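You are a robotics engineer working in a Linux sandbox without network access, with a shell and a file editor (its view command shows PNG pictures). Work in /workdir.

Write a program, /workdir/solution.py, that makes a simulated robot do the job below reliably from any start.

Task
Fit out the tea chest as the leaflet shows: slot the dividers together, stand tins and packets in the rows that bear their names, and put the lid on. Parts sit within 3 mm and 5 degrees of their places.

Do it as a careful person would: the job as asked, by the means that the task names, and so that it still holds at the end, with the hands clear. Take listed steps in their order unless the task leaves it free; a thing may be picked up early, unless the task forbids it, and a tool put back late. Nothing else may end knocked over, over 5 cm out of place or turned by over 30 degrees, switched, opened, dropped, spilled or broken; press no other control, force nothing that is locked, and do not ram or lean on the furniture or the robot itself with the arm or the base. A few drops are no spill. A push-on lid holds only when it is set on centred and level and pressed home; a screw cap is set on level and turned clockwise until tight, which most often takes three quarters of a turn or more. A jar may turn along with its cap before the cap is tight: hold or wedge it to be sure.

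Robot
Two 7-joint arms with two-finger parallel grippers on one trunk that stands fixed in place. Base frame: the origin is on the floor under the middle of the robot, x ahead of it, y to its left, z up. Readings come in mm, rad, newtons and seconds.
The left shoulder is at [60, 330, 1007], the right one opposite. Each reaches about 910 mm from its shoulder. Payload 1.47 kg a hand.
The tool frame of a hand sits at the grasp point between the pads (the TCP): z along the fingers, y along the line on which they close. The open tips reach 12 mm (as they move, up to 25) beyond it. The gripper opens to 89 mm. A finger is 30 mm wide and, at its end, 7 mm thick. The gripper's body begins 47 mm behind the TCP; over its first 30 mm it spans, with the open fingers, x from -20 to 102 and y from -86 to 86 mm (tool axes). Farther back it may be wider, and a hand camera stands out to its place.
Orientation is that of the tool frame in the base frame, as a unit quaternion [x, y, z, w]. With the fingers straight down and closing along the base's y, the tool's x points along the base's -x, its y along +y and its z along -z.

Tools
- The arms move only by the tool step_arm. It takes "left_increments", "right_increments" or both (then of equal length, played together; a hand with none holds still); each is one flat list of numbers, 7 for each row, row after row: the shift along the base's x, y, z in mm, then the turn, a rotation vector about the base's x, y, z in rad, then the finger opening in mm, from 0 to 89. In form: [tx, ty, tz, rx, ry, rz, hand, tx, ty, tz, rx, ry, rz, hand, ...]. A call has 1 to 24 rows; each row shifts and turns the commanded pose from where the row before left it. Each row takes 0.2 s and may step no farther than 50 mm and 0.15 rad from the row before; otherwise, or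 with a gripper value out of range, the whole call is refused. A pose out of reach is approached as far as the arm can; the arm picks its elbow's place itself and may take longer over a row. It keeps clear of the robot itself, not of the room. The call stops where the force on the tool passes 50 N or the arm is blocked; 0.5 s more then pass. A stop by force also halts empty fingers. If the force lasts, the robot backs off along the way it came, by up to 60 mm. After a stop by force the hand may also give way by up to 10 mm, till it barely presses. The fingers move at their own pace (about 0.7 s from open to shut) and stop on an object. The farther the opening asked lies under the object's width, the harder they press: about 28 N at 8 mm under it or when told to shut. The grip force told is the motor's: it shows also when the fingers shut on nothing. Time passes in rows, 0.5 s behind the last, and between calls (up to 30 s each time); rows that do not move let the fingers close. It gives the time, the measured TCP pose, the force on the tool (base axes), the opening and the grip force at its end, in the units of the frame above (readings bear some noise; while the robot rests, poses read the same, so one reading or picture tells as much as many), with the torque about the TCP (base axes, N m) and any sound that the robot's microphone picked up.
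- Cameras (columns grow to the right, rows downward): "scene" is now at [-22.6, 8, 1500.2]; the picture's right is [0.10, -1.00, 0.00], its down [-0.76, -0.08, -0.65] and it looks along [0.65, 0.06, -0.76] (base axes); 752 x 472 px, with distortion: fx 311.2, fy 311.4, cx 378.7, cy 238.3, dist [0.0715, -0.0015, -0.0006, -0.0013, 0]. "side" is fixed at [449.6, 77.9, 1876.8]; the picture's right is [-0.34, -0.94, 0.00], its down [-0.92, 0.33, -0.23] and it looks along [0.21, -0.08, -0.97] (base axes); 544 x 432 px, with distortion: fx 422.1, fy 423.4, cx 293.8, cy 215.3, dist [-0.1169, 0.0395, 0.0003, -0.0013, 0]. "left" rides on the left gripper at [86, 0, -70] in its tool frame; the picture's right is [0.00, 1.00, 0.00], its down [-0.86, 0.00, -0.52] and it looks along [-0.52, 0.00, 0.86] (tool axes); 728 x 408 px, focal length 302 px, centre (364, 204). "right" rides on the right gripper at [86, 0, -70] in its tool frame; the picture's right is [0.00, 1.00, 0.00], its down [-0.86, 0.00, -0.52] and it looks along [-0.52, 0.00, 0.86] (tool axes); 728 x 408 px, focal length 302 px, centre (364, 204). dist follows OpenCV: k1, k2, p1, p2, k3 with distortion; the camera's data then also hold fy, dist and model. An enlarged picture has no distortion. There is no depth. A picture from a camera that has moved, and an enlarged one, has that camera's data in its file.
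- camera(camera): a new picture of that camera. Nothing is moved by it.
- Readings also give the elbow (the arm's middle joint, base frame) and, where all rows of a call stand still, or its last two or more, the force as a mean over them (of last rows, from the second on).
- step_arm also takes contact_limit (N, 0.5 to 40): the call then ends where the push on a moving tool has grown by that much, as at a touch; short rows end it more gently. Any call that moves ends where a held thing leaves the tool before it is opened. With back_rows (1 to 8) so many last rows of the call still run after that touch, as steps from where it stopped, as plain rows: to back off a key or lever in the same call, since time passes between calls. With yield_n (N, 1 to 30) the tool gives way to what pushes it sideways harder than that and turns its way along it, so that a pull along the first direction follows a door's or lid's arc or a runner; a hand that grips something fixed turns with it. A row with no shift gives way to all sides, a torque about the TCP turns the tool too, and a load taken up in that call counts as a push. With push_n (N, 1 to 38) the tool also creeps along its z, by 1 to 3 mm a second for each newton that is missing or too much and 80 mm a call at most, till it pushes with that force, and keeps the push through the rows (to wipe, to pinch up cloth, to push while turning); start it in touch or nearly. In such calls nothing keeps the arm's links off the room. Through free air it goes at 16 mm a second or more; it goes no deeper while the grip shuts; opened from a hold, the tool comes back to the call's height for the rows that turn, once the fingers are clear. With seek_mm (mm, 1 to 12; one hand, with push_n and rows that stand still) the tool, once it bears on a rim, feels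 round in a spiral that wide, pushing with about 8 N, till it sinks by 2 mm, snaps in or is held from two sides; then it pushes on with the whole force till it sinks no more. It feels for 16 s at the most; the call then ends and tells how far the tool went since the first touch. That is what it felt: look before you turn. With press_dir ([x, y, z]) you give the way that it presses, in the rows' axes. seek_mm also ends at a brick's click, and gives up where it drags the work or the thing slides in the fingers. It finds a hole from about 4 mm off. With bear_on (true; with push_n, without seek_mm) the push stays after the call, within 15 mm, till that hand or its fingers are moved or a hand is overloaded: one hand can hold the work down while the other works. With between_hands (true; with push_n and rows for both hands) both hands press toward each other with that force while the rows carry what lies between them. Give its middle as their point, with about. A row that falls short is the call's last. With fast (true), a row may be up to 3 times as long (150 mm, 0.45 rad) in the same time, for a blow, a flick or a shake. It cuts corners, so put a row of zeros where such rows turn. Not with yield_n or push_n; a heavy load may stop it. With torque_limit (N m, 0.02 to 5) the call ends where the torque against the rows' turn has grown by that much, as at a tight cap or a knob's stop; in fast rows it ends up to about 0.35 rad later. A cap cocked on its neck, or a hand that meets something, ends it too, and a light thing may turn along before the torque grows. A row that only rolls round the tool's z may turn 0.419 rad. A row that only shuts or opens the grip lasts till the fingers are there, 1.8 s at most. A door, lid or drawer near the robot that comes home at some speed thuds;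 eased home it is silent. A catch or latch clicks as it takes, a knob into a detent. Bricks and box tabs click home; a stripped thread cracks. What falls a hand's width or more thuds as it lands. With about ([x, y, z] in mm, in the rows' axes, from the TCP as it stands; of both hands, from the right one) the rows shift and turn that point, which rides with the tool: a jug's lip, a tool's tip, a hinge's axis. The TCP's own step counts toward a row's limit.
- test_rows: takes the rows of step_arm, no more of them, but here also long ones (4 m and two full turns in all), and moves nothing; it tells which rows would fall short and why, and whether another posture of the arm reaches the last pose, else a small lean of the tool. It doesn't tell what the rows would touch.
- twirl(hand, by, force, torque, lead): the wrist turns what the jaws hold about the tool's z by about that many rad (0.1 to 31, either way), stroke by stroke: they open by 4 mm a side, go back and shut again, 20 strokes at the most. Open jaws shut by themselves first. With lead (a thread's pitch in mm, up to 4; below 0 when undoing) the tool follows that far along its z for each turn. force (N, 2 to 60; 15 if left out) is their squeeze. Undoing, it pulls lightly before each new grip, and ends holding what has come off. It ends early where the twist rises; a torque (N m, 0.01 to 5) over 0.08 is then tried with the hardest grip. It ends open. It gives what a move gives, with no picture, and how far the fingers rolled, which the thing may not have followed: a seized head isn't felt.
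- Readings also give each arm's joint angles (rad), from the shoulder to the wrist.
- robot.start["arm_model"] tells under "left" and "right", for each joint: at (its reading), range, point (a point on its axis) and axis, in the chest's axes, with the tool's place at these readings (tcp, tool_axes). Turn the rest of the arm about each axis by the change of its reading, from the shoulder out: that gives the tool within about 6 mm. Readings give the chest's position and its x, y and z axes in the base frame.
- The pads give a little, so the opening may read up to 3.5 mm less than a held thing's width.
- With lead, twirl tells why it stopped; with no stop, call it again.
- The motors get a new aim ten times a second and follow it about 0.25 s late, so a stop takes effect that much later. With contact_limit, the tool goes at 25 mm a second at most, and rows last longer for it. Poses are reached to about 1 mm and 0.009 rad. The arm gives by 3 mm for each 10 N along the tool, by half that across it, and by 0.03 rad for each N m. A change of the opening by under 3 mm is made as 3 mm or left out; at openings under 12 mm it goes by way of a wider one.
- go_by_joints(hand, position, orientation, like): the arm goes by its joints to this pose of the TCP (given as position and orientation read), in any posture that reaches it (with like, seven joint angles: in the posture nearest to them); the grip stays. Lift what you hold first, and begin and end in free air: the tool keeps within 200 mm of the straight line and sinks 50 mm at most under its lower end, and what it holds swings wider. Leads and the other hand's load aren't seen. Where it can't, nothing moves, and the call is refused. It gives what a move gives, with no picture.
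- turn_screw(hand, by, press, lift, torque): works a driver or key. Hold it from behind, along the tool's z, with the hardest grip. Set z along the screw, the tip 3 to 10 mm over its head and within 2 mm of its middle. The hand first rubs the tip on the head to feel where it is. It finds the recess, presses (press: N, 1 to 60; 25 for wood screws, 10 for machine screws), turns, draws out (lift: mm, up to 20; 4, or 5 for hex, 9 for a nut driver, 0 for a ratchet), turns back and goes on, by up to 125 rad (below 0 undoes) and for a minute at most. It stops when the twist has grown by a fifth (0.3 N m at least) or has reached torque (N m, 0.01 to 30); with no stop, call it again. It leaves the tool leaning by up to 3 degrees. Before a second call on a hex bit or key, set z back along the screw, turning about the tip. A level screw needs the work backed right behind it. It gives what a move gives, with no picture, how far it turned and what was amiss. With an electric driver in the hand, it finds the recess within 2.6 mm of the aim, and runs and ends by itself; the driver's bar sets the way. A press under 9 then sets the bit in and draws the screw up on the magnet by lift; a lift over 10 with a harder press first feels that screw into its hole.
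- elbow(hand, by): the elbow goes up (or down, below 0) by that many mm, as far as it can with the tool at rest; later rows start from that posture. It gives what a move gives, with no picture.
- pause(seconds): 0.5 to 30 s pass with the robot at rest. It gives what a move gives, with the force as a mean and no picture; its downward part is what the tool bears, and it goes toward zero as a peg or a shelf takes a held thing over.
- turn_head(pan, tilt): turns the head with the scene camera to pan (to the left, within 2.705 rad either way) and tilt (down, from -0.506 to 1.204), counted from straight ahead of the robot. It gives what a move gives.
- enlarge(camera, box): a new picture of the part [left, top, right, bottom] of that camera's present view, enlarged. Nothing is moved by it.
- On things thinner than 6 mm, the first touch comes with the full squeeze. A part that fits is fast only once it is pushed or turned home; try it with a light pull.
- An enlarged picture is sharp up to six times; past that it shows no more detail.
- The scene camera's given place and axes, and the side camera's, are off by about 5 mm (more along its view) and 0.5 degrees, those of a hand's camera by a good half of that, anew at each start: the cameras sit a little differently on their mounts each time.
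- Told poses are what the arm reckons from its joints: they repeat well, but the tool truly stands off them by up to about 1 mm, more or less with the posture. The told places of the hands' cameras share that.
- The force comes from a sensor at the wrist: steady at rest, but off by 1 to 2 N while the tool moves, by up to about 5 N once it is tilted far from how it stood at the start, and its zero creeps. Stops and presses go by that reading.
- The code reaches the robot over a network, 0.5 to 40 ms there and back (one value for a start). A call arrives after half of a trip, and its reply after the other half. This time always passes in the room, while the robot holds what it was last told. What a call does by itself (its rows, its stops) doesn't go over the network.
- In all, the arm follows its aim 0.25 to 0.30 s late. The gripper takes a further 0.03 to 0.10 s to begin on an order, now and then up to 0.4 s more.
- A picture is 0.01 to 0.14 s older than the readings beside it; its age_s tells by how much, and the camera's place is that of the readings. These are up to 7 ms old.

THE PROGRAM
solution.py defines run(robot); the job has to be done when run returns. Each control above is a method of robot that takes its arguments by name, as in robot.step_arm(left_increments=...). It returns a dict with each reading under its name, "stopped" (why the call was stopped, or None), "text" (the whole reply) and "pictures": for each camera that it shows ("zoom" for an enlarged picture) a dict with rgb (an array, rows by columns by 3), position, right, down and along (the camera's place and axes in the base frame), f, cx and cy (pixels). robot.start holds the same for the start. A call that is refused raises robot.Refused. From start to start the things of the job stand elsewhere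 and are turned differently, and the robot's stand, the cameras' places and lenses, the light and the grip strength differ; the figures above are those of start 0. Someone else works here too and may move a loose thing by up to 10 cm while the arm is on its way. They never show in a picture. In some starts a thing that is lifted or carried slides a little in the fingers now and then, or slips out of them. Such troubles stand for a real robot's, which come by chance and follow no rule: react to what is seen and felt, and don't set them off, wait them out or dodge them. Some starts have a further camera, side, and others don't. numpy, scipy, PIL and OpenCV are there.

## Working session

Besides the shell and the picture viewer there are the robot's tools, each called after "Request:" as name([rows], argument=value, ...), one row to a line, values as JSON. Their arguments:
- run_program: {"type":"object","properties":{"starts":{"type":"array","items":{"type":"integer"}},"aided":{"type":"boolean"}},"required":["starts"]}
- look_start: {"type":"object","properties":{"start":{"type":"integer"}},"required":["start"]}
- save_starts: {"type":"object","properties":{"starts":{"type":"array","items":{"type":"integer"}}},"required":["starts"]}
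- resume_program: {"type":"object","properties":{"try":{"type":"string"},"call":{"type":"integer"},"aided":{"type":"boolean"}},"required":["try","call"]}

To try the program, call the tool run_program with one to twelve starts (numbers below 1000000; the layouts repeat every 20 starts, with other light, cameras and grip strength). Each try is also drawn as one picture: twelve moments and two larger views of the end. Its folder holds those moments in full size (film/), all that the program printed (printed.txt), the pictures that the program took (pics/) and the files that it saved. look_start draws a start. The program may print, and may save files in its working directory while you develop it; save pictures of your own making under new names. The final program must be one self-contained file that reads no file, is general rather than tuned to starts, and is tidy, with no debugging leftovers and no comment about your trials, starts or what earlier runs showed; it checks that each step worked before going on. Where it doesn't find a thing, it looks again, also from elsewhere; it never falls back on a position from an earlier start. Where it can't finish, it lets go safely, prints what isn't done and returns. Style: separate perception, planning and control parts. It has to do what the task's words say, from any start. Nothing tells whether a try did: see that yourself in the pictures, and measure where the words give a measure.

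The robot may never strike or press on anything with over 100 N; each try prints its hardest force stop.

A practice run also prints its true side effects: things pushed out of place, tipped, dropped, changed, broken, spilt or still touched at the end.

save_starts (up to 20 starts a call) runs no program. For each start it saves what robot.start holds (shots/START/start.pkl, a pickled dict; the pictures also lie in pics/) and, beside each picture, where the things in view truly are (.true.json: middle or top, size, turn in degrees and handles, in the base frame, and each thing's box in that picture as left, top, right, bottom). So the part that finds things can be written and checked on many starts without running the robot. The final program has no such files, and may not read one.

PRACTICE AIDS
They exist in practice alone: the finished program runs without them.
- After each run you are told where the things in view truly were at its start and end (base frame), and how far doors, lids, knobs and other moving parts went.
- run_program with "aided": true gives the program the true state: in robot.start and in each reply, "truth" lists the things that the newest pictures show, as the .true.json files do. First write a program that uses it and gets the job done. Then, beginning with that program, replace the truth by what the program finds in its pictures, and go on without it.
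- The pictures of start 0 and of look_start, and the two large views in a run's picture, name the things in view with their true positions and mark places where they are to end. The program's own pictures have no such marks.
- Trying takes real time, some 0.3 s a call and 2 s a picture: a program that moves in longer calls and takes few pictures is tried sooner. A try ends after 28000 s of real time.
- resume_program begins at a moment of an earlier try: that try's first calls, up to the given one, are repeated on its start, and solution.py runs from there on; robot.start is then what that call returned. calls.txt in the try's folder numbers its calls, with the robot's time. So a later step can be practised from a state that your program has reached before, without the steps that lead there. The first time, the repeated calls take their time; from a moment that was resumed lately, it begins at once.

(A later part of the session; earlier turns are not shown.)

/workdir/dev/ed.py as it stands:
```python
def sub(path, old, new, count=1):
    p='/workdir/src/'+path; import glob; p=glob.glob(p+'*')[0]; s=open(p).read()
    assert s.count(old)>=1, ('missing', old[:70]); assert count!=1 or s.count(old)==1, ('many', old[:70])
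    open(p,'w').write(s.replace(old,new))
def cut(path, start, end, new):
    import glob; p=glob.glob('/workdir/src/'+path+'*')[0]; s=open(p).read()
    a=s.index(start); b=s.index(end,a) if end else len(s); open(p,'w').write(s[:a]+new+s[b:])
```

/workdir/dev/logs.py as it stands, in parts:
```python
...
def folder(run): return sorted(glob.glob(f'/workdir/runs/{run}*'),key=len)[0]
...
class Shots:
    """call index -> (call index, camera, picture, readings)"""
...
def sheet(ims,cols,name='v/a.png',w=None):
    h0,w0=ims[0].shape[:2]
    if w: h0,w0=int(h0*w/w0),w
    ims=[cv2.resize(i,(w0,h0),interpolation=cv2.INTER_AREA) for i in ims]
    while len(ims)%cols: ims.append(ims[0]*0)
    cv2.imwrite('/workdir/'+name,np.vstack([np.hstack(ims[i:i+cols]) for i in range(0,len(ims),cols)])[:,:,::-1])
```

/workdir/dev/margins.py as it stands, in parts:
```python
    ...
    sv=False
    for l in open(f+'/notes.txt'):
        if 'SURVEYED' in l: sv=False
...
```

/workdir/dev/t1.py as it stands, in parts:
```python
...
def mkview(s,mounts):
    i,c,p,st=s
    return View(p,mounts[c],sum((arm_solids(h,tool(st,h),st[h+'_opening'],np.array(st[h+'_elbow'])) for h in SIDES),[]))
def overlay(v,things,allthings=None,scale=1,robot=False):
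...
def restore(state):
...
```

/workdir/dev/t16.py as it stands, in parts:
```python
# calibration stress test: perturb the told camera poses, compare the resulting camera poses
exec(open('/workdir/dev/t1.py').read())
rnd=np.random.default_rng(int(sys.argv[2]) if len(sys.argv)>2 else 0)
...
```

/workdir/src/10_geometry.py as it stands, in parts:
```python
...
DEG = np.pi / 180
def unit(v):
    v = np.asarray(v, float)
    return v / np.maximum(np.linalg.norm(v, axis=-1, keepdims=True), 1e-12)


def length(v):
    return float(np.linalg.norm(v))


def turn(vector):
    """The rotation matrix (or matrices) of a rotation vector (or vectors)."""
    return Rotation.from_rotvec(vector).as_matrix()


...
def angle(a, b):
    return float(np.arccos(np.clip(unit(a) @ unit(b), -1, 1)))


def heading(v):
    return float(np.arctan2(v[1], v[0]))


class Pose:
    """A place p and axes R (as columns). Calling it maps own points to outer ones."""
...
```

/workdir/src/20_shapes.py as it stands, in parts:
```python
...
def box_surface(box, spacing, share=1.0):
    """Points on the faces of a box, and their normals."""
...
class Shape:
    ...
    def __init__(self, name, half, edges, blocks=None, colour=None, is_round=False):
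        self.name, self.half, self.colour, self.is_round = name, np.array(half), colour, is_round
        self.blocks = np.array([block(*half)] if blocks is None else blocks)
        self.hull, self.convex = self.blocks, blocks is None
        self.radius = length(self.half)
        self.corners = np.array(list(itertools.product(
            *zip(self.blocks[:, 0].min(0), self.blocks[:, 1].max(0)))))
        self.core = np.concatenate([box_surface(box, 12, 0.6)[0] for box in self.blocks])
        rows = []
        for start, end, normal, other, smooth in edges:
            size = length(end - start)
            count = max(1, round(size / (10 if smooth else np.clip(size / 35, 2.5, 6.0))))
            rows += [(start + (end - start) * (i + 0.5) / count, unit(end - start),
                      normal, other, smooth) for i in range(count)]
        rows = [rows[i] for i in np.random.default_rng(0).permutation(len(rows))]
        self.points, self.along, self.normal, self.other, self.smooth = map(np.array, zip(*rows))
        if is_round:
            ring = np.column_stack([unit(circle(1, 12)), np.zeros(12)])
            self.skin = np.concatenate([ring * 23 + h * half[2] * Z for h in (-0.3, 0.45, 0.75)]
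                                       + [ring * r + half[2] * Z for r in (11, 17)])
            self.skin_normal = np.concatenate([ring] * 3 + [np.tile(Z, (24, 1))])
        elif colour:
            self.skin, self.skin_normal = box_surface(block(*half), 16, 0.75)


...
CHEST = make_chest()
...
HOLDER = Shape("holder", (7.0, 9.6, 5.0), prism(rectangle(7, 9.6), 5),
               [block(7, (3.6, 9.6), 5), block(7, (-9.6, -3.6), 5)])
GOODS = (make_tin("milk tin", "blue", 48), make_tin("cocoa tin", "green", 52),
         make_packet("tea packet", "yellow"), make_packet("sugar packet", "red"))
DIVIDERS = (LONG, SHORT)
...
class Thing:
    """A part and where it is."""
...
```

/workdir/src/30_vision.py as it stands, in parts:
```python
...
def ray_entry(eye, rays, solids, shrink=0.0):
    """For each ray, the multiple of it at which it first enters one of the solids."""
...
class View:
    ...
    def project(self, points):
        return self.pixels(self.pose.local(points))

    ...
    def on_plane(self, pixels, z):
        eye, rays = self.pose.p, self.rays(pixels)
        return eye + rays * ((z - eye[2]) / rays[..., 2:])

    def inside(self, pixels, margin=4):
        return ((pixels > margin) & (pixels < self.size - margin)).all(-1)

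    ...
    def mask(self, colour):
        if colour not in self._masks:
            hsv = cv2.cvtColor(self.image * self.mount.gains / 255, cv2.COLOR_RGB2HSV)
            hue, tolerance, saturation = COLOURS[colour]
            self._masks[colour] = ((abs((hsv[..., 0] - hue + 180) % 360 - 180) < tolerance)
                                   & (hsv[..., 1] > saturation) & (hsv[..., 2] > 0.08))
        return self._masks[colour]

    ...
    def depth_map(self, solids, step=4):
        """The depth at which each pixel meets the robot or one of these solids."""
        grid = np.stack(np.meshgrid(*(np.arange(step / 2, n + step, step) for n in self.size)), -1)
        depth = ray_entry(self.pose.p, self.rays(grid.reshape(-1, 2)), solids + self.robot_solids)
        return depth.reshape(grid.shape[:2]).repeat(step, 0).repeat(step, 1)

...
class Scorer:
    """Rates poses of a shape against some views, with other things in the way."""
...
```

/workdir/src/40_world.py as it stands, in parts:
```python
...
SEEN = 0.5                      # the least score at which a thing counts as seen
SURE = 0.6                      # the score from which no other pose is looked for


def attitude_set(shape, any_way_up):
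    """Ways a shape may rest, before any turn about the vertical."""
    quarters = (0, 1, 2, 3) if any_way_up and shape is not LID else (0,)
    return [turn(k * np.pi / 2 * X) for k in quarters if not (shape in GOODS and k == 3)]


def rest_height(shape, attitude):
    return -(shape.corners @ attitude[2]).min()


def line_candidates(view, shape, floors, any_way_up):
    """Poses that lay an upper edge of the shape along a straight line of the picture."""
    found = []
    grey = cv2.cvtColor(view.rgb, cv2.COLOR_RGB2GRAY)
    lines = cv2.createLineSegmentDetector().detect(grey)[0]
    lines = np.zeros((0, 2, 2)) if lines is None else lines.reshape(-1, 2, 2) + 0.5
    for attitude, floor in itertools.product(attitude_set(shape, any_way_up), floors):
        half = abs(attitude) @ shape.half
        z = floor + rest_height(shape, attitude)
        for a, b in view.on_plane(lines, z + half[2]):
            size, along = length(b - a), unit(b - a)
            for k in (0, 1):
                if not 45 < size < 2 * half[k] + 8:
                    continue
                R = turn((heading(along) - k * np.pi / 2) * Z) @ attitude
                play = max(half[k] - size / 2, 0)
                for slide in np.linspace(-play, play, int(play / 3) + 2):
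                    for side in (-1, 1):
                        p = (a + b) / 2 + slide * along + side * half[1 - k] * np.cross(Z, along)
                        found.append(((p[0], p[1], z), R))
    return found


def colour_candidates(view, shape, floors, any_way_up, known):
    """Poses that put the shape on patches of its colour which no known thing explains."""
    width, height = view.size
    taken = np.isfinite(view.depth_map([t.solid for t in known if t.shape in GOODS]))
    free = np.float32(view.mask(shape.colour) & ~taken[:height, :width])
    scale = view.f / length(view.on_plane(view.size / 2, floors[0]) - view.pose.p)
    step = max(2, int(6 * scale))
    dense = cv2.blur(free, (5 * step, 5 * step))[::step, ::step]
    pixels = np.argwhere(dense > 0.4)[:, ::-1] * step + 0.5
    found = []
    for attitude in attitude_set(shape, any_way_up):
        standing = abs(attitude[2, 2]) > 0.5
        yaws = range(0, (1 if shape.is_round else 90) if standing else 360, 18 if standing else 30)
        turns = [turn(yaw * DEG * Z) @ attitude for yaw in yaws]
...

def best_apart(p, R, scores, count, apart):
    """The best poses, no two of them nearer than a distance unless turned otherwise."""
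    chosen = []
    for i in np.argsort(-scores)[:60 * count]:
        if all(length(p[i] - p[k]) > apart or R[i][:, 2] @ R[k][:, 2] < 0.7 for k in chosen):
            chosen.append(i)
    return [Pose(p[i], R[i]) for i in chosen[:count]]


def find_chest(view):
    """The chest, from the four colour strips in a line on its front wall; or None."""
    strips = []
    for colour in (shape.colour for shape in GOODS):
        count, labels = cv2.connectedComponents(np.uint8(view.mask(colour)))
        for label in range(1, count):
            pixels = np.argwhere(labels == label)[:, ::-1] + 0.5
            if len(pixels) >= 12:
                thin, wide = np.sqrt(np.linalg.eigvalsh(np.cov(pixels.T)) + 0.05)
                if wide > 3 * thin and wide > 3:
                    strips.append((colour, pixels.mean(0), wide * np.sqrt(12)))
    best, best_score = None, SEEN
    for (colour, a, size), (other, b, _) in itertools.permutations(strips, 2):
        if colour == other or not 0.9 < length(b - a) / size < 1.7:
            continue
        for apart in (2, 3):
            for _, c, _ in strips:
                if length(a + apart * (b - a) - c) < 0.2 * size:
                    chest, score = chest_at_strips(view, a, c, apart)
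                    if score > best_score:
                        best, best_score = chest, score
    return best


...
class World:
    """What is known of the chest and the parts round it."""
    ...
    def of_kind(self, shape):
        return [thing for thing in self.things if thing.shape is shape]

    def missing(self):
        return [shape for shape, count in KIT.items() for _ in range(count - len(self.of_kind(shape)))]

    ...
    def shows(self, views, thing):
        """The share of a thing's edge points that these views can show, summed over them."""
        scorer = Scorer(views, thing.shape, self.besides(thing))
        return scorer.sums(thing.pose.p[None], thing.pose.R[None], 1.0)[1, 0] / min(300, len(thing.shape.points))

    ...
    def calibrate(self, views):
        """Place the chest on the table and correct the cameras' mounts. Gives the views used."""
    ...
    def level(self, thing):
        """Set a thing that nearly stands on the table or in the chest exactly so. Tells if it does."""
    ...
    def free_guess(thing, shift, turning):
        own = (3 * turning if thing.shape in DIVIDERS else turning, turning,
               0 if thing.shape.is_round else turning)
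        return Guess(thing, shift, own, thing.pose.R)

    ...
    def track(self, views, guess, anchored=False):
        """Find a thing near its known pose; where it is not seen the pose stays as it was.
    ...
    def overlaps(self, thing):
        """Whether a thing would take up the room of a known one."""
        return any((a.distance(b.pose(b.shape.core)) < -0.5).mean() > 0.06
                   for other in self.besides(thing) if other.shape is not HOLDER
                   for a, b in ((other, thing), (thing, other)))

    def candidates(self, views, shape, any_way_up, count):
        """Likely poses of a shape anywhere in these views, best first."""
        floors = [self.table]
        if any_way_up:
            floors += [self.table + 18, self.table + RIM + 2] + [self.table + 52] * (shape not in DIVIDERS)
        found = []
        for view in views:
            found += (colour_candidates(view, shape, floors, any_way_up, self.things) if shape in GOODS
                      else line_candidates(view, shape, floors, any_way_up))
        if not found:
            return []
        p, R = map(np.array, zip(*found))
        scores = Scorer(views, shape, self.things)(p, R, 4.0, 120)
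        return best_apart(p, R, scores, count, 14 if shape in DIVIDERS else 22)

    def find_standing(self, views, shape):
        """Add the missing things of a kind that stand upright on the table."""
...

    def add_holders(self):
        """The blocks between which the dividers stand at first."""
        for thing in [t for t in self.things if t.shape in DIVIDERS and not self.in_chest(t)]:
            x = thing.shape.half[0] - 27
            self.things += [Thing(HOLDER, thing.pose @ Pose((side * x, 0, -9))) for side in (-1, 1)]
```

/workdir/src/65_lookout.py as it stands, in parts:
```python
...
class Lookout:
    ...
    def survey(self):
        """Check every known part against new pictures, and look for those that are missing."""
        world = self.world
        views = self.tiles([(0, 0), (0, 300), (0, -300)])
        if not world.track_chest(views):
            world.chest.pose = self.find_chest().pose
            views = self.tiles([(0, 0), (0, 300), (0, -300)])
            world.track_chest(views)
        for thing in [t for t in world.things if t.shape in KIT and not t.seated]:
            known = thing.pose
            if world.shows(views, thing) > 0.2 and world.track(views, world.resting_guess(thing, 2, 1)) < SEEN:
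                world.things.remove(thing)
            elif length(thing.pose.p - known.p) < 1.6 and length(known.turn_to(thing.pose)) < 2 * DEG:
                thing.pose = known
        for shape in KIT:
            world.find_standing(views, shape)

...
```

```bash
cd /workdir; python3 - <<'E'
exec(open('dev/ed.py').read())
sub('40','''SURE = 0.6                      # the score from which no other pose is looked for
''','')
cut('40','def attitude_set','def best_apart','''def rest_height(shape, attitude):
    return -(shape.corners @ attitude[2]).min()


@functools.lru_cache(maxsize=None)
def attitudes(shape, any_way_up):
    """The turns in which a tin or packet is looked for."""
    spins = [turn(spin * DEG * Z) for spin in range(0, 1 if shape.is_round else 90, 18)]
    tilts = np.linspace(0, np.pi, 9) if any_way_up else [0]
    return [turn(yaw * Z) @ turn(tilt * X) @ spin for tilt in tilts for spin in spins
            for yaw in np.linspace(0, 2 * np.pi, 1 + int(17 * np.sin(tilt)), endpoint=False)]


def line_candidates(view, shape, floors, any_way_up):
    """Poses that lay an upper edge of the shape along a straight line of the picture."""
    found = []
    grey = cv2.cvtColor(view.rgb, cv2.COLOR_RGB2GRAY)
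    lines = cv2.createLineSegmentDetector().detect(grey)[0]
    lines = np.zeros((0, 2, 2)) if lines is None else lines.reshape(-1, 2, 2) + 0.5
    for quarters, floor in itertools.product(range(4 if any_way_up and shape in DIVIDERS else 1), floors):
        attitude = turn(quarters * np.pi / 2 * X)
        half = abs(attitude) @ shape.half
        z = floor + rest_height(shape, attitude)
        for a, b in view.on_plane(lines, z + half[2]):
            size, along = length(b - a), unit(b - a)
            for k in (0, 1):
                if not 45 < size < 2 * half[k] + 8:
                    continue
                R = turn((heading(along) - k * np.pi / 2) * Z) @ attitude
                play = max(half[k] - size / 2, 0)
                for slide in np.linspace(-play, play, int(play / 3) + 2):
                    for side in (-1, 1):
                        p = (a + b) / 2 + slide * along + side * half[1 - k] * np.cross(Z, along)
                        found.append(((p[0], p[1], z), R))
    return found


def colour_spots(views, shape, floors, known):
    """Likely middles of a tin or packet: where the views show its colour, and no known one explains it."""
    votes, points = [], []
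    for view in views:
        width, height = view.size
        taken = np.isfinite(view.depth_map([t.solid for t in known if t.shape in GOODS]))
        free = np.float32(view.mask(shape.colour) & ~taken[:height, :width])
        step = max(2, int(6 * view.f / length(view.on_plane(view.size / 2, floors[0]) - view.pose.p)))
        dense = cv2.blur(free, (6 * step, 6 * step))
        pixels = np.argwhere(dense[::step, ::step] > 0.35)[:, ::-1] * step + 0.5
        points += [view.on_plane(pixels, floor + shape.half[2]) for floor in floors]
        votes.append(dense)
    points = np.concatenate(points)
    share, count = np.zeros((2, len(points)))
    for view, dense in zip(views, votes):
        pixels, eye = view.project(points), view.pose.p
        shown = view.inside(pixels) & (ray_entry(eye, points - eye, view.robot_solids) > 1)
        share[shown] += dense[tuple(pixels[shown].astype(int).T[::-1])]
        count += shown
    return points, share / (count + 0.3)


''')
cut('40','def best_apart','def find_chest','''def best_apart(p, scores, count, apart, R=None):
    """The indices of the best places, no two of them nearer than a distance unless turned otherwise."""
    chosen, left = [], np.argsort(-scores)
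    while len(left) and len(chosen) < count:
        chosen.append(left[0])
        differs = np.linalg.norm(p[left] - p[left[0]], axis=1) > apart
        left = left[differs if R is None else differs | (R[left, :, 2] @ R[left[0], :, 2] < 0.7)]
    return chosen


''')
cut('40','    def candidates(self','    def add_holders','''    def candidates(self, views, shape, any_way_up):
        """Likely poses of a missing shape anywhere in these views."""
        wanted, scorer = self.missing().count(shape), Scorer(views, shape, self.things)
        floors = self.table + (np.arange(0, 57, 8 if shape in GOODS else 11) if any_way_up else np.zeros(1))

        def best_of(found, count):
            if not found:
                return []
            p, R = map(np.array, zip(*found))
            return [Pose(p[i], R[i]) for i in best_apart(p, scorer(p, R, 4.0, 120), count, 14, R)]

        if shape not in GOODS:
            lines = [pose for view in views for pose in line_candidates(view, shape, floors, any_way_up)]
            return best_of(lines, 2 * wanted + 5)
        points, votes = colour_spots(views, shape, floors, self.things)
        poses = []
        for i in best_apart(points, votes, 2 * wanted + 1, 28):
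            near = points[np.linalg.norm(points - points[i], axis=1) < 15]
            near = near[best_apart(near, -np.linalg.norm(near - points[i], axis=1), 24, 5)]
            poses += best_of(list(itertools.product(near, attitudes(shape, any_way_up))), 1 + 2 * any_way_up)
        return poses

    def find(self, views, shape, any_way_up):
        """Add the missing things of a kind: those that stand upright on the table, or all."""
        rated = []
        for pose in self.candidates(views, shape, any_way_up) if shape in self.missing() else []:
            thing = Thing(shape, pose)
            guess = (self.free_guess if any_way_up else self.resting_guess)(
                thing, 3.5, 7 if shape in GOODS else 3 if any_way_up else 0.8)
            score = self.track(views, guess)
            if np.any([view.inside(view.project(thing.corners)) for view in views], 0).mean() > 0.7:
                rated.append((score, thing))
        for score, thing in sorted(rated, key=lambda pair: -pair[0]):
            if score > SEEN and shape in self.missing() and not self.overlaps(thing):
                self.level(thing)
                self.things.append(thing)

''')
sub('65','world.find_standing(views, shape)','world.find(views, shape, False)')
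E
cat > dev/t17.py <<'E'
# tumbled goods: search for what the survey left missing
exec(open('/workdir/dev/t1.py').read())
for run in sys.argv[1:]:
    S=Shots(run); notes=open(folder(run)+'/notes.txt').read().split('\n')
    for c in [int(l[1:l.index(']')]) for l in notes if l.endswith('DATA')]:
        cs=[k for k in sorted(S.at) if c-3<k<c+11]
        if len(cs)<7: continue
        W,m=restore(S.log[c+1][2]['state']); vs=[mkview(S[k],m) for k in cs]
        if '109' in run:
            S0=[mkview(S[k],m) for k in sorted(S.at) if k<=20][-5:]; W0=World(Thing(CHEST,W.chest.pose)); W0.calibrate(S0)
        truth={}
        for k in cs:
            for t in S.log[k][2]['truth']: truth[(t['name'],*np.round(np.array(t['centre'])/12))]=t
        truth=S.log[cs[-1]][2]['truth']
        moved=[t for t in W.things if t.shape in GOODS and (abs(heading(t.pose.x))>.1 or W.score(vs,t)<.55)]
        for t in moved: W.things.remove(t)
        n=len(W.things); t0=time.process_time(); want=len(W.missing())
        for sh in GOODS: W.find(vs,sh,True)
        print(run,c,'wanted',want,'left',[s.name for s in W.missing()],f'{time.process_time()-t0:.0f}s')
        for t in W.things[n:]:
            tr=min([u for u in truth if u['name']==t.shape.name],key=lambda u:length(u['centre']-t.pose.p))
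            e=tr['centre']-t.pose.p; tilt=angle(t.pose.z,Z)/DEG
            print('    ',t.shape.name[:5],f'{W.score(vs,t):.2f}',t.pose.p.round(0),'err',e.round(0),f'tilt {tilt:.0f}/{tr["tilt"]}','BAD'*bool(length(e)>3.5 or abs(tilt-tr['tilt'])>6),flush=True)
        for u in truth:
            if u['name'] in [s.name for s in GOODS] and min([length(u['centre']-t.pose.p) for t in W.things if t.shape.name==u['name']]+[99])>10: print('     not found',u['name'],u['centre'],u['tilt'])
E
export OMP_NUM_THREADS=1 OPENBLAS_NUM_THREADS=1; (timeout 560 python3 dev/t17.py 013_start108 013_start109 > /tmp/o0 2>&1 & timeout 560 python3 dev/t17.py 013_start105 013_start110 > /tmp/o1 2>&1; wait); cat /tmp/o0 /tmp/o1
```

```text
013_start108 368 wanted 2 left [] 18s
     tea p 0.83 [ 684. -134.  756.] err [-1.  0.  1.] tilt 70/70 
     sugar 0.80 [706. -81. 785.] err [-1.  0.  1.] tilt 90/90 
     not found cocoa tin [683.0, -395.0, 754.0] 0
013_start108 398 wanted 4 left ['sugar packet'] 25s
     milk  0.60 [670. 175. 760.] err [-0. -0.  0.] tilt 0/0 
     milk  0.66 [736. 172. 760.] err [-1. -0.  0.] tilt 0/0 
     tea p 0.79 [ 686. -104.  749.] err [-0.  1.  1.] tilt 90/90 
     not found cocoa tin [734.0, 106.0, 762.0] 0
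     not found sugar packet [737.0, -31.0, 758.0] 90
013_start108 423 wanted 5 left ['milk tin', 'milk tin', 'sugar packet'] 32s
     cocoa 0.71 [ 730. -180.  750.] err [-1.  1.  2.] tilt 92/90 
     tea p 0.80 [ 686. -104.  749.] err [-0.  1.  1.] tilt 90/90 
     not found milk tin [670.0, 175.0, 760.0] 0
     not found milk tin [735.0, 172.0, 760.0] 0
     not found cocoa tin [734.0, 106.0, 762.0] 0
     not found sugar packet [737.0, -31.0, 758.0] 90
013_start108 451 wanted 5 left ['milk tin', 'milk tin', 'sugar packet'] 30s
     cocoa 0.71 [ 761. -132.  750.] err [-2.  2.  2.] tilt 92/90 
     tea p 0.84 [ 689. -104.  749.] err [-1.  1.  1.] tilt 90/90 
     not found milk tin [670.0, 175.0, 760.0] 0
     not found milk tin [735.0, 172.0, 760.0] 0
     not found cocoa tin [734.0, 106.0, 762.0] 0
     not found sugar packet [737.0, -31.0, 758.0] 90
013_start108 476 wanted 8 left ['milk tin', 'sugar packet', 'sugar packet'] 43s
     milk  0.59 [670. 175. 760.] err [-0. -0.  0.] tilt 0/0 
     milk  0.57 [738. 172. 760.] err [-3. -0.  0.] tilt 0/0 
     cocoa 0.73 [ 761. -131.  750.] err [-2.  1.  2.] tilt 92/90 
     tea p 0.82 [ 689. -104.  749.] err [-1.  1.  1.] tilt 90/90 
     tea p 0.70 [ 599. -290.  753.] err [1. 1. 0.] tilt 0/0 
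     not found milk tin [264.0, 68.0, 23.0] 90
     not found cocoa tin [734.0, 106.0, 762.0] 0
     not found sugar packet [737.0, -31.0, 758.0] 90
     not found sugar packet [599.0, -399.0, 753.0] 0
013_start108 501 wanted 8 left ['milk tin', 'sugar packet', 'sugar packet', 'sugar packet'] 45s
     milk  0.66 [736. 172. 760.] err [-1.  0.  0.] tilt 0/0 
     cocoa 0.71 [ 761. -132.  749.] err [-2.  2.  3.] tilt 93/90 BAD
     tea p 0.77 [ 689. -104.  749.] err [-1.  1.  1.] tilt 90/90 
     tea p 0.68 [ 599. -290.  753.] err [1. 1. 0.] tilt 0/0 
     not found milk tin [264.0, 68.0, 23.0] 90
     not found cocoa tin [734.0, 106.0, 762.0] 0
     not found sugar packet [630.0, -31.0, 786.0] 90
     not found sugar packet [737.0, -31.0, 758.0] 90
     not found sugar packet [599.0, -399.0, 753.0] 0
013_start109 239 wanted 7 left ['cocoa tin', 'sugar packet', 'sugar packet', 'sugar packet'] 41s
     milk  0.67 [ 684. -313.  752.] err [-0.  1.  0.] tilt 8/0 BAD
     tea p 0.69 [ 769. -311.  753.] err [ 0. -1.  0.] tilt 0/0 
     tea p 0.63 [ 599. -312.  753.] err [ 0. -0.  0.] tilt 0/0 
     not found cocoa tin [653.0, -369.0, 754.0] 0
     not found sugar packet [769.0, -388.0, 753.0] 0
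     not found sugar packet [684.0, -236.0, 753.0] 0
     not found sugar packet [599.0, -388.0, 753.0] 0
013_start109 263 wanted 8 left ['cocoa tin', 'sugar packet', 'sugar packet', 'sugar packet'] 46s
     milk  0.73 [ 684. -312.  752.] err [ 0. -0.  0.] tilt 0/0 
     cocoa 0.54 [ 651. -371.  755.] err [ 2.  2. -1.] tilt 12/0 BAD
     tea p 0.68 [ 769. -311.  753.] err [ 0. -1.  0.] tilt 0/0 
     tea p 0.65 [ 599. -312.  753.] err [ 0. -0.  0.] tilt 0/0 
     not found cocoa tin [437.0, -293.0, 24.0] 90
     not found sugar packet [769.0, -388.0, 753.0] 0
     not found sugar packet [684.0, -236.0, 753.0] 0
     not found sugar packet [599.0, -388.0, 753.0] 0
013_start109 287 wanted 8 left ['cocoa tin', 'cocoa tin', 'sugar packet', 'sugar packet'] 40s
     milk  0.72 [ 684. -312.  752.] err [ 0. -0.  0.] tilt 0/0 
     tea p 0.66 [ 769. -311.  753.] err [ 0. -1.  0.] tilt 0/0 
     tea p 0.68 [ 599. -312.  753.] err [ 0. -0.  0.] tilt 0/0 
     sugar 0.71 [ 769. -387.  753.] err [ 0. -1.  0.] tilt 0/0 
     not found cocoa tin [437.0, -293.0, 24.0] 90
     not found cocoa tin [556.0, -350.0, 24.0] 90
     not found sugar packet [684.0, -236.0, 753.0] 0
     not found sugar packet [599.0, -388.0, 753.0] 0
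013_start105 292 wanted 2 left ['sugar packet'] 14s
     cocoa 0.83 [ 773. -344.  792.] err [-1.  0. -0.] tilt 47/47 
     not found sugar packet [769.0, -389.0, 753.0] 0
013_start105 316 wanted 3 left [] 17s
     cocoa 0.82 [ 773. -344.  792.] err [-1. -0. -0.] tilt 47/47 
     sugar 0.74 [667.  79. 778.] err [-0.  0.  0.] tilt 60/60 
     sugar 0.74 [668.  79. 778.] err [-1.  0.  0.] tilt 60/60 
     not found sugar packet [769.0, -389.0, 753.0] 0
013_start105 341 wanted 3 left [] 19s
     cocoa 0.82 [ 773. -344.  792.] err [-1.  0. -0.] tilt 47/47 
     sugar 0.76 [667.  78. 778.] err [-0.  1.  0.] tilt 60/60 
     sugar 0.76 [667.  78. 778.] err [-0.  1.  0.] tilt 60/60 
     not found sugar packet [769.0, -389.0, 753.0] 0
013_start105 359 wanted 3 left [] 22s
     cocoa 0.56 [ 869. -332.  755.] err [-2. -1. -3.] tilt 90/90 BAD
     tea p 0.69 [ 774. -279.  753.] err [-1.  0.  0.] tilt 179/0 BAD
     sugar 0.75 [667.  78. 777.] err [-0.  1.  1.] tilt 60/60 
013_start105 384 wanted 4 left ['cocoa tin'] 27s
     tea p 0.84 [ 774. -279.  753.] err [-1.  0.  0.] tilt 0/0 
     tea p 0.87 [ 797. -452.  745.] err [-1.  1.  0.] tilt 0/0 
     sugar 0.80 [667.  78. 777.] err [-0.  1.  1.] tilt 60/60 
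     not found cocoa tin [867.0, -333.0, 752.0] 90
013_start105 409 wanted 5 left [] 31s
     milk  0.79 [603. -57. 769.] err [ 0.  0. -0.] tilt 54/53 
     cocoa 0.65 [ 870. -332.  752.] err [-3. -1.  0.] tilt 90/90 
     tea p 0.88 [ 797. -452.  745.] err [-1.  1.  0.] tilt 0/0 
     tea p 0.66 [ 774. -279.  753.] err [-1.  0.  0.] tilt 179/0 BAD
     sugar 0.78 [668.  78. 778.] err [-1. -0.  0.] tilt 60/60 
013_start110 248 wanted 2 left [] 14s
     cocoa 0.71 [ 637. -135.  757.] err [ 0. -2. -0.] tilt 79/76 
     tea p 0.73 [ 698. -171.  750.] err [-0. -1.  0.] tilt 91/90 
013_start110 273 wanted 3 left [] 18s
     cocoa 0.72 [ 637. -135.  757.] err [-0. -2.  0.] tilt 79/76 
     tea p 0.78 [702.  39. 788.] err [-1. -1.  1.] tilt 1/0 
     tea p 0.66 [702.  39. 788.] err [-1. -1.  1.] tilt 179/0 BAD
     not found tea packet [698.0, -172.0, 750.0] 90
013_start110 297 wanted 4 left [] 23s
     milk  0.76 [ 878. -155.  753.] err [ 1. -3. -2.] tilt 93/90 
     cocoa 0.70 [ 649. -141.  751.] err [ 0. -1. -0.] tilt 92/90 
     tea p 0.76 [ 699. -171.  750.] err [-1. -1.  0.] tilt 91/90 
     tea p 0.73 [ 698. -170.  750.] err [-0. -2.  0.] tilt 90/90 
     not found tea packet [701.0, 38.0, 789.0] 0
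```

```bash
cd /workdir; python3 - <<'E'
exec(open('dev/ed.py').read())
sub('20','''        self.core = np.concatenate([box_surface(box, 12, 0.6)[0] for box in self.blocks])
''','''        self.core = np.concatenate([box_surface(box.mean(0) + 0.65 * (box - box.mean(0)), 12)[0]
                                    for box in self.blocks])
''')
E
cat > /tmp/d.py <<'E'
exec(open('/workdir/dev/t1.py').read())
run,c=sys.argv[1],int(sys.argv[2]); S=Shots(run); cs=[k for k in sorted(S.at) if c-3<k<c+11]
W,m=restore(S.log[c+1][2]['state']); vs=[mkview(S[k],m) for k in cs]
for t in W.of_kind(GOODS[3]): W.things.remove(t)
for t in W.things:
    if t.shape is not HOLDER: print(t.shape.name[:6],t.pose.p.round(0),[round(W.score([v],t),2) if W.shows([v],t)>.1 else '' for v in vs])
p,s=colour_spots(vs,GOODS[3],W.table+np.arange(0,57,8),W.things); print([(p[i].round(0),s[i].round(2)) for i in best_apart(p,s,7,28)])
ims=[]
for v in vs:
    im=overlay(v,[t for t in W.things if t.shape is not HOLDER],W.things,1); im[v.mask('red')]=(0,255,255); ims.append(im)
sheet(ims[:1]+ims[2:],2)
for pose in W.candidates(vs,GOODS[3],True):
    t=Thing(GOODS[3],pose); sc=W.track(vs,W.free_guess(t,3.5,7)); print(pose.p.round(0),pose.z,'->',round(sc,2),t.pose.p.round(0),t.pose.z,W.overlaps(t))
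E
python3 /tmp/d.py 013_start108 501
```

```text
chest [667.  75. 728.] [0.68, 0.64, 0.63, 0.77, 0.53, 0.48, 0.45]
lid [773. 362. 728.] [0.71, 0.84, '', 0.75, 0.55, '', 0.25]
long d [701.  40. 753.] [0.12, '', 0.06, 0.29, 0.18, 0.18, 0.23]
long d [635.  40. 753.] [0.13, '', 0.02, 0.23, 0.18, 0.06, 0.17]
short  [668. -26. 753.] [0.15, '', 0.18, '', 0.05, 0.07, 0.15]
short  [668.  40. 753.] [0.04, '', '', 0.33, 0.03, 0.16, 0.01]
short  [667. 106. 753.] [0.03, '', '', 0.14, 0.04, '', 0.06]
cocoa  [ 598. -236.  754.] ['', '', 0.82, '', '', 0.65, 0.52]
cocoa  [ 598. -236.  754.] ['', '', 0.82, '', '', 0.64, 0.52]
tea pa [ 768. -313.  753.] ['', '', 0.84, '', '', 0.52, 0.34]
milk t [671. 175. 760.] [0.64, 0.62, '', 0.69, 0.76, '', 0.4]
tea pa [ 599. -289.  753.] ['', '', 0.85, '', '', 0.47, 0.35]
[(array([749., -26., 753.]), np.float64(0.79)), (array([637., -22., 801.]), np.float64(0.77)), (array([630., -43., 777.]), np.float64(0.77)), (array([ 590., -400.,  761.]), np.float64(0.76)), (array([733., -24., 777.]), np.float64(0.72)), (array([ 556., -375.,  801.]), np.float64(0.69)), (array([ 575., -399.,  785.]), np.float64(0.69))]
[744. -32. 753.] [0. 1. 0.] -> 0.74 [738. -32. 757.] [0.03 1.   0.  ] True
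[739. -27. 753.] [0. 0. 1.] -> 0.61 [738. -28. 753.] [0.   0.05 1.  ] True
[739. -22. 753.] [ 0. -1.  0.] -> 0.48 [739. -22. 753.] [ 0. -1.  0.] True
[632. -31. 801.] [0. 1. 0.] -> 0.41 [632. -31. 801.] [0. 1. 0.] False
[633. -25. 793.] [ 0. -0. -1.] -> 0.41 [633. -25. 793.] [ 0. -0. -1.] False
[632. -20. 801.] [ 0. -1.  0.] -> 0.28 [632. -20. 801.] [ 0. -1.  0.] False
[630. -33. 777.] [-0.92  0.    0.38] -> 0.27 [630. -33. 777.] [-0.92  0.    0.38] True
[627. -38. 785.] [ 0. -1.  0.] -> 0.5 [630. -31. 785.] [-0.04 -1.   -0.  ] False
[630. -33. 777.] [0.17 0.34 0.92] -> 0.27 [630. -33. 777.] [0.17 0.34 0.92] True
[ 594. -396.  769.] [ 0.3  -0.24 -0.92] -> 0.3 [ 594. -396.  769.] [ 0.3  -0.24 -0.92] False
[ 588. -396.  769.] [ 0.   -0.92  0.38] -> 0.23 [ 588. -396.  769.] [ 0.   -0.92  0.38] False
[ 588. -402.  769.] [-0.66  0.25  0.71] -> 0.2 [ 588. -402.  769.] [-0.66  0.25  0.71] False
[739. -23. 769.] [ 0. -0. -1.] -> 0.37 [739. -23. 769.] [ 0. -0. -1.] True
[738. -27. 777.] [0. 0. 1.] -> 0.32 [738. -27. 777.] [0. 0. 1.] True
[734. -30. 777.] [0. 1. 0.] -> 0.4 [734. -30. 777.] [0. 1. 0.] True
[ 555. -368.  809.] [-0.98 -0.17  0.  ] -> 0.37 [ 555. -368.  809.] [-0.98 -0.17  0.  ] False
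[ 556. -375.  801.] [-0.58 -0.4  -0.71] -> 0.27 [ 556. -375.  801.] [-0.58 -0.4  -0.71] False
[ 561. -374.  809.] [ 0.3  -0.24 -0.92] -> 0.2 [ 561. -374.  809.] [ 0.3  -0.24 -0.92] False
[ 581. -398.  777.] [-0.66  0.25  0.71] -> 0.16 [ 581. -398.  777.] [-0.66  0.25  0.71] False
[ 581. -393.  777.] [ 0.   -0.92  0.38] -> 0.21 [ 581. -393.  777.] [ 0.   -0.92  0.38] False
[ 581. -393.  777.] [0.66 0.25 0.71] -> 0.19 [ 581. -393.  777.] [0.66 0.25 0.71] False
```

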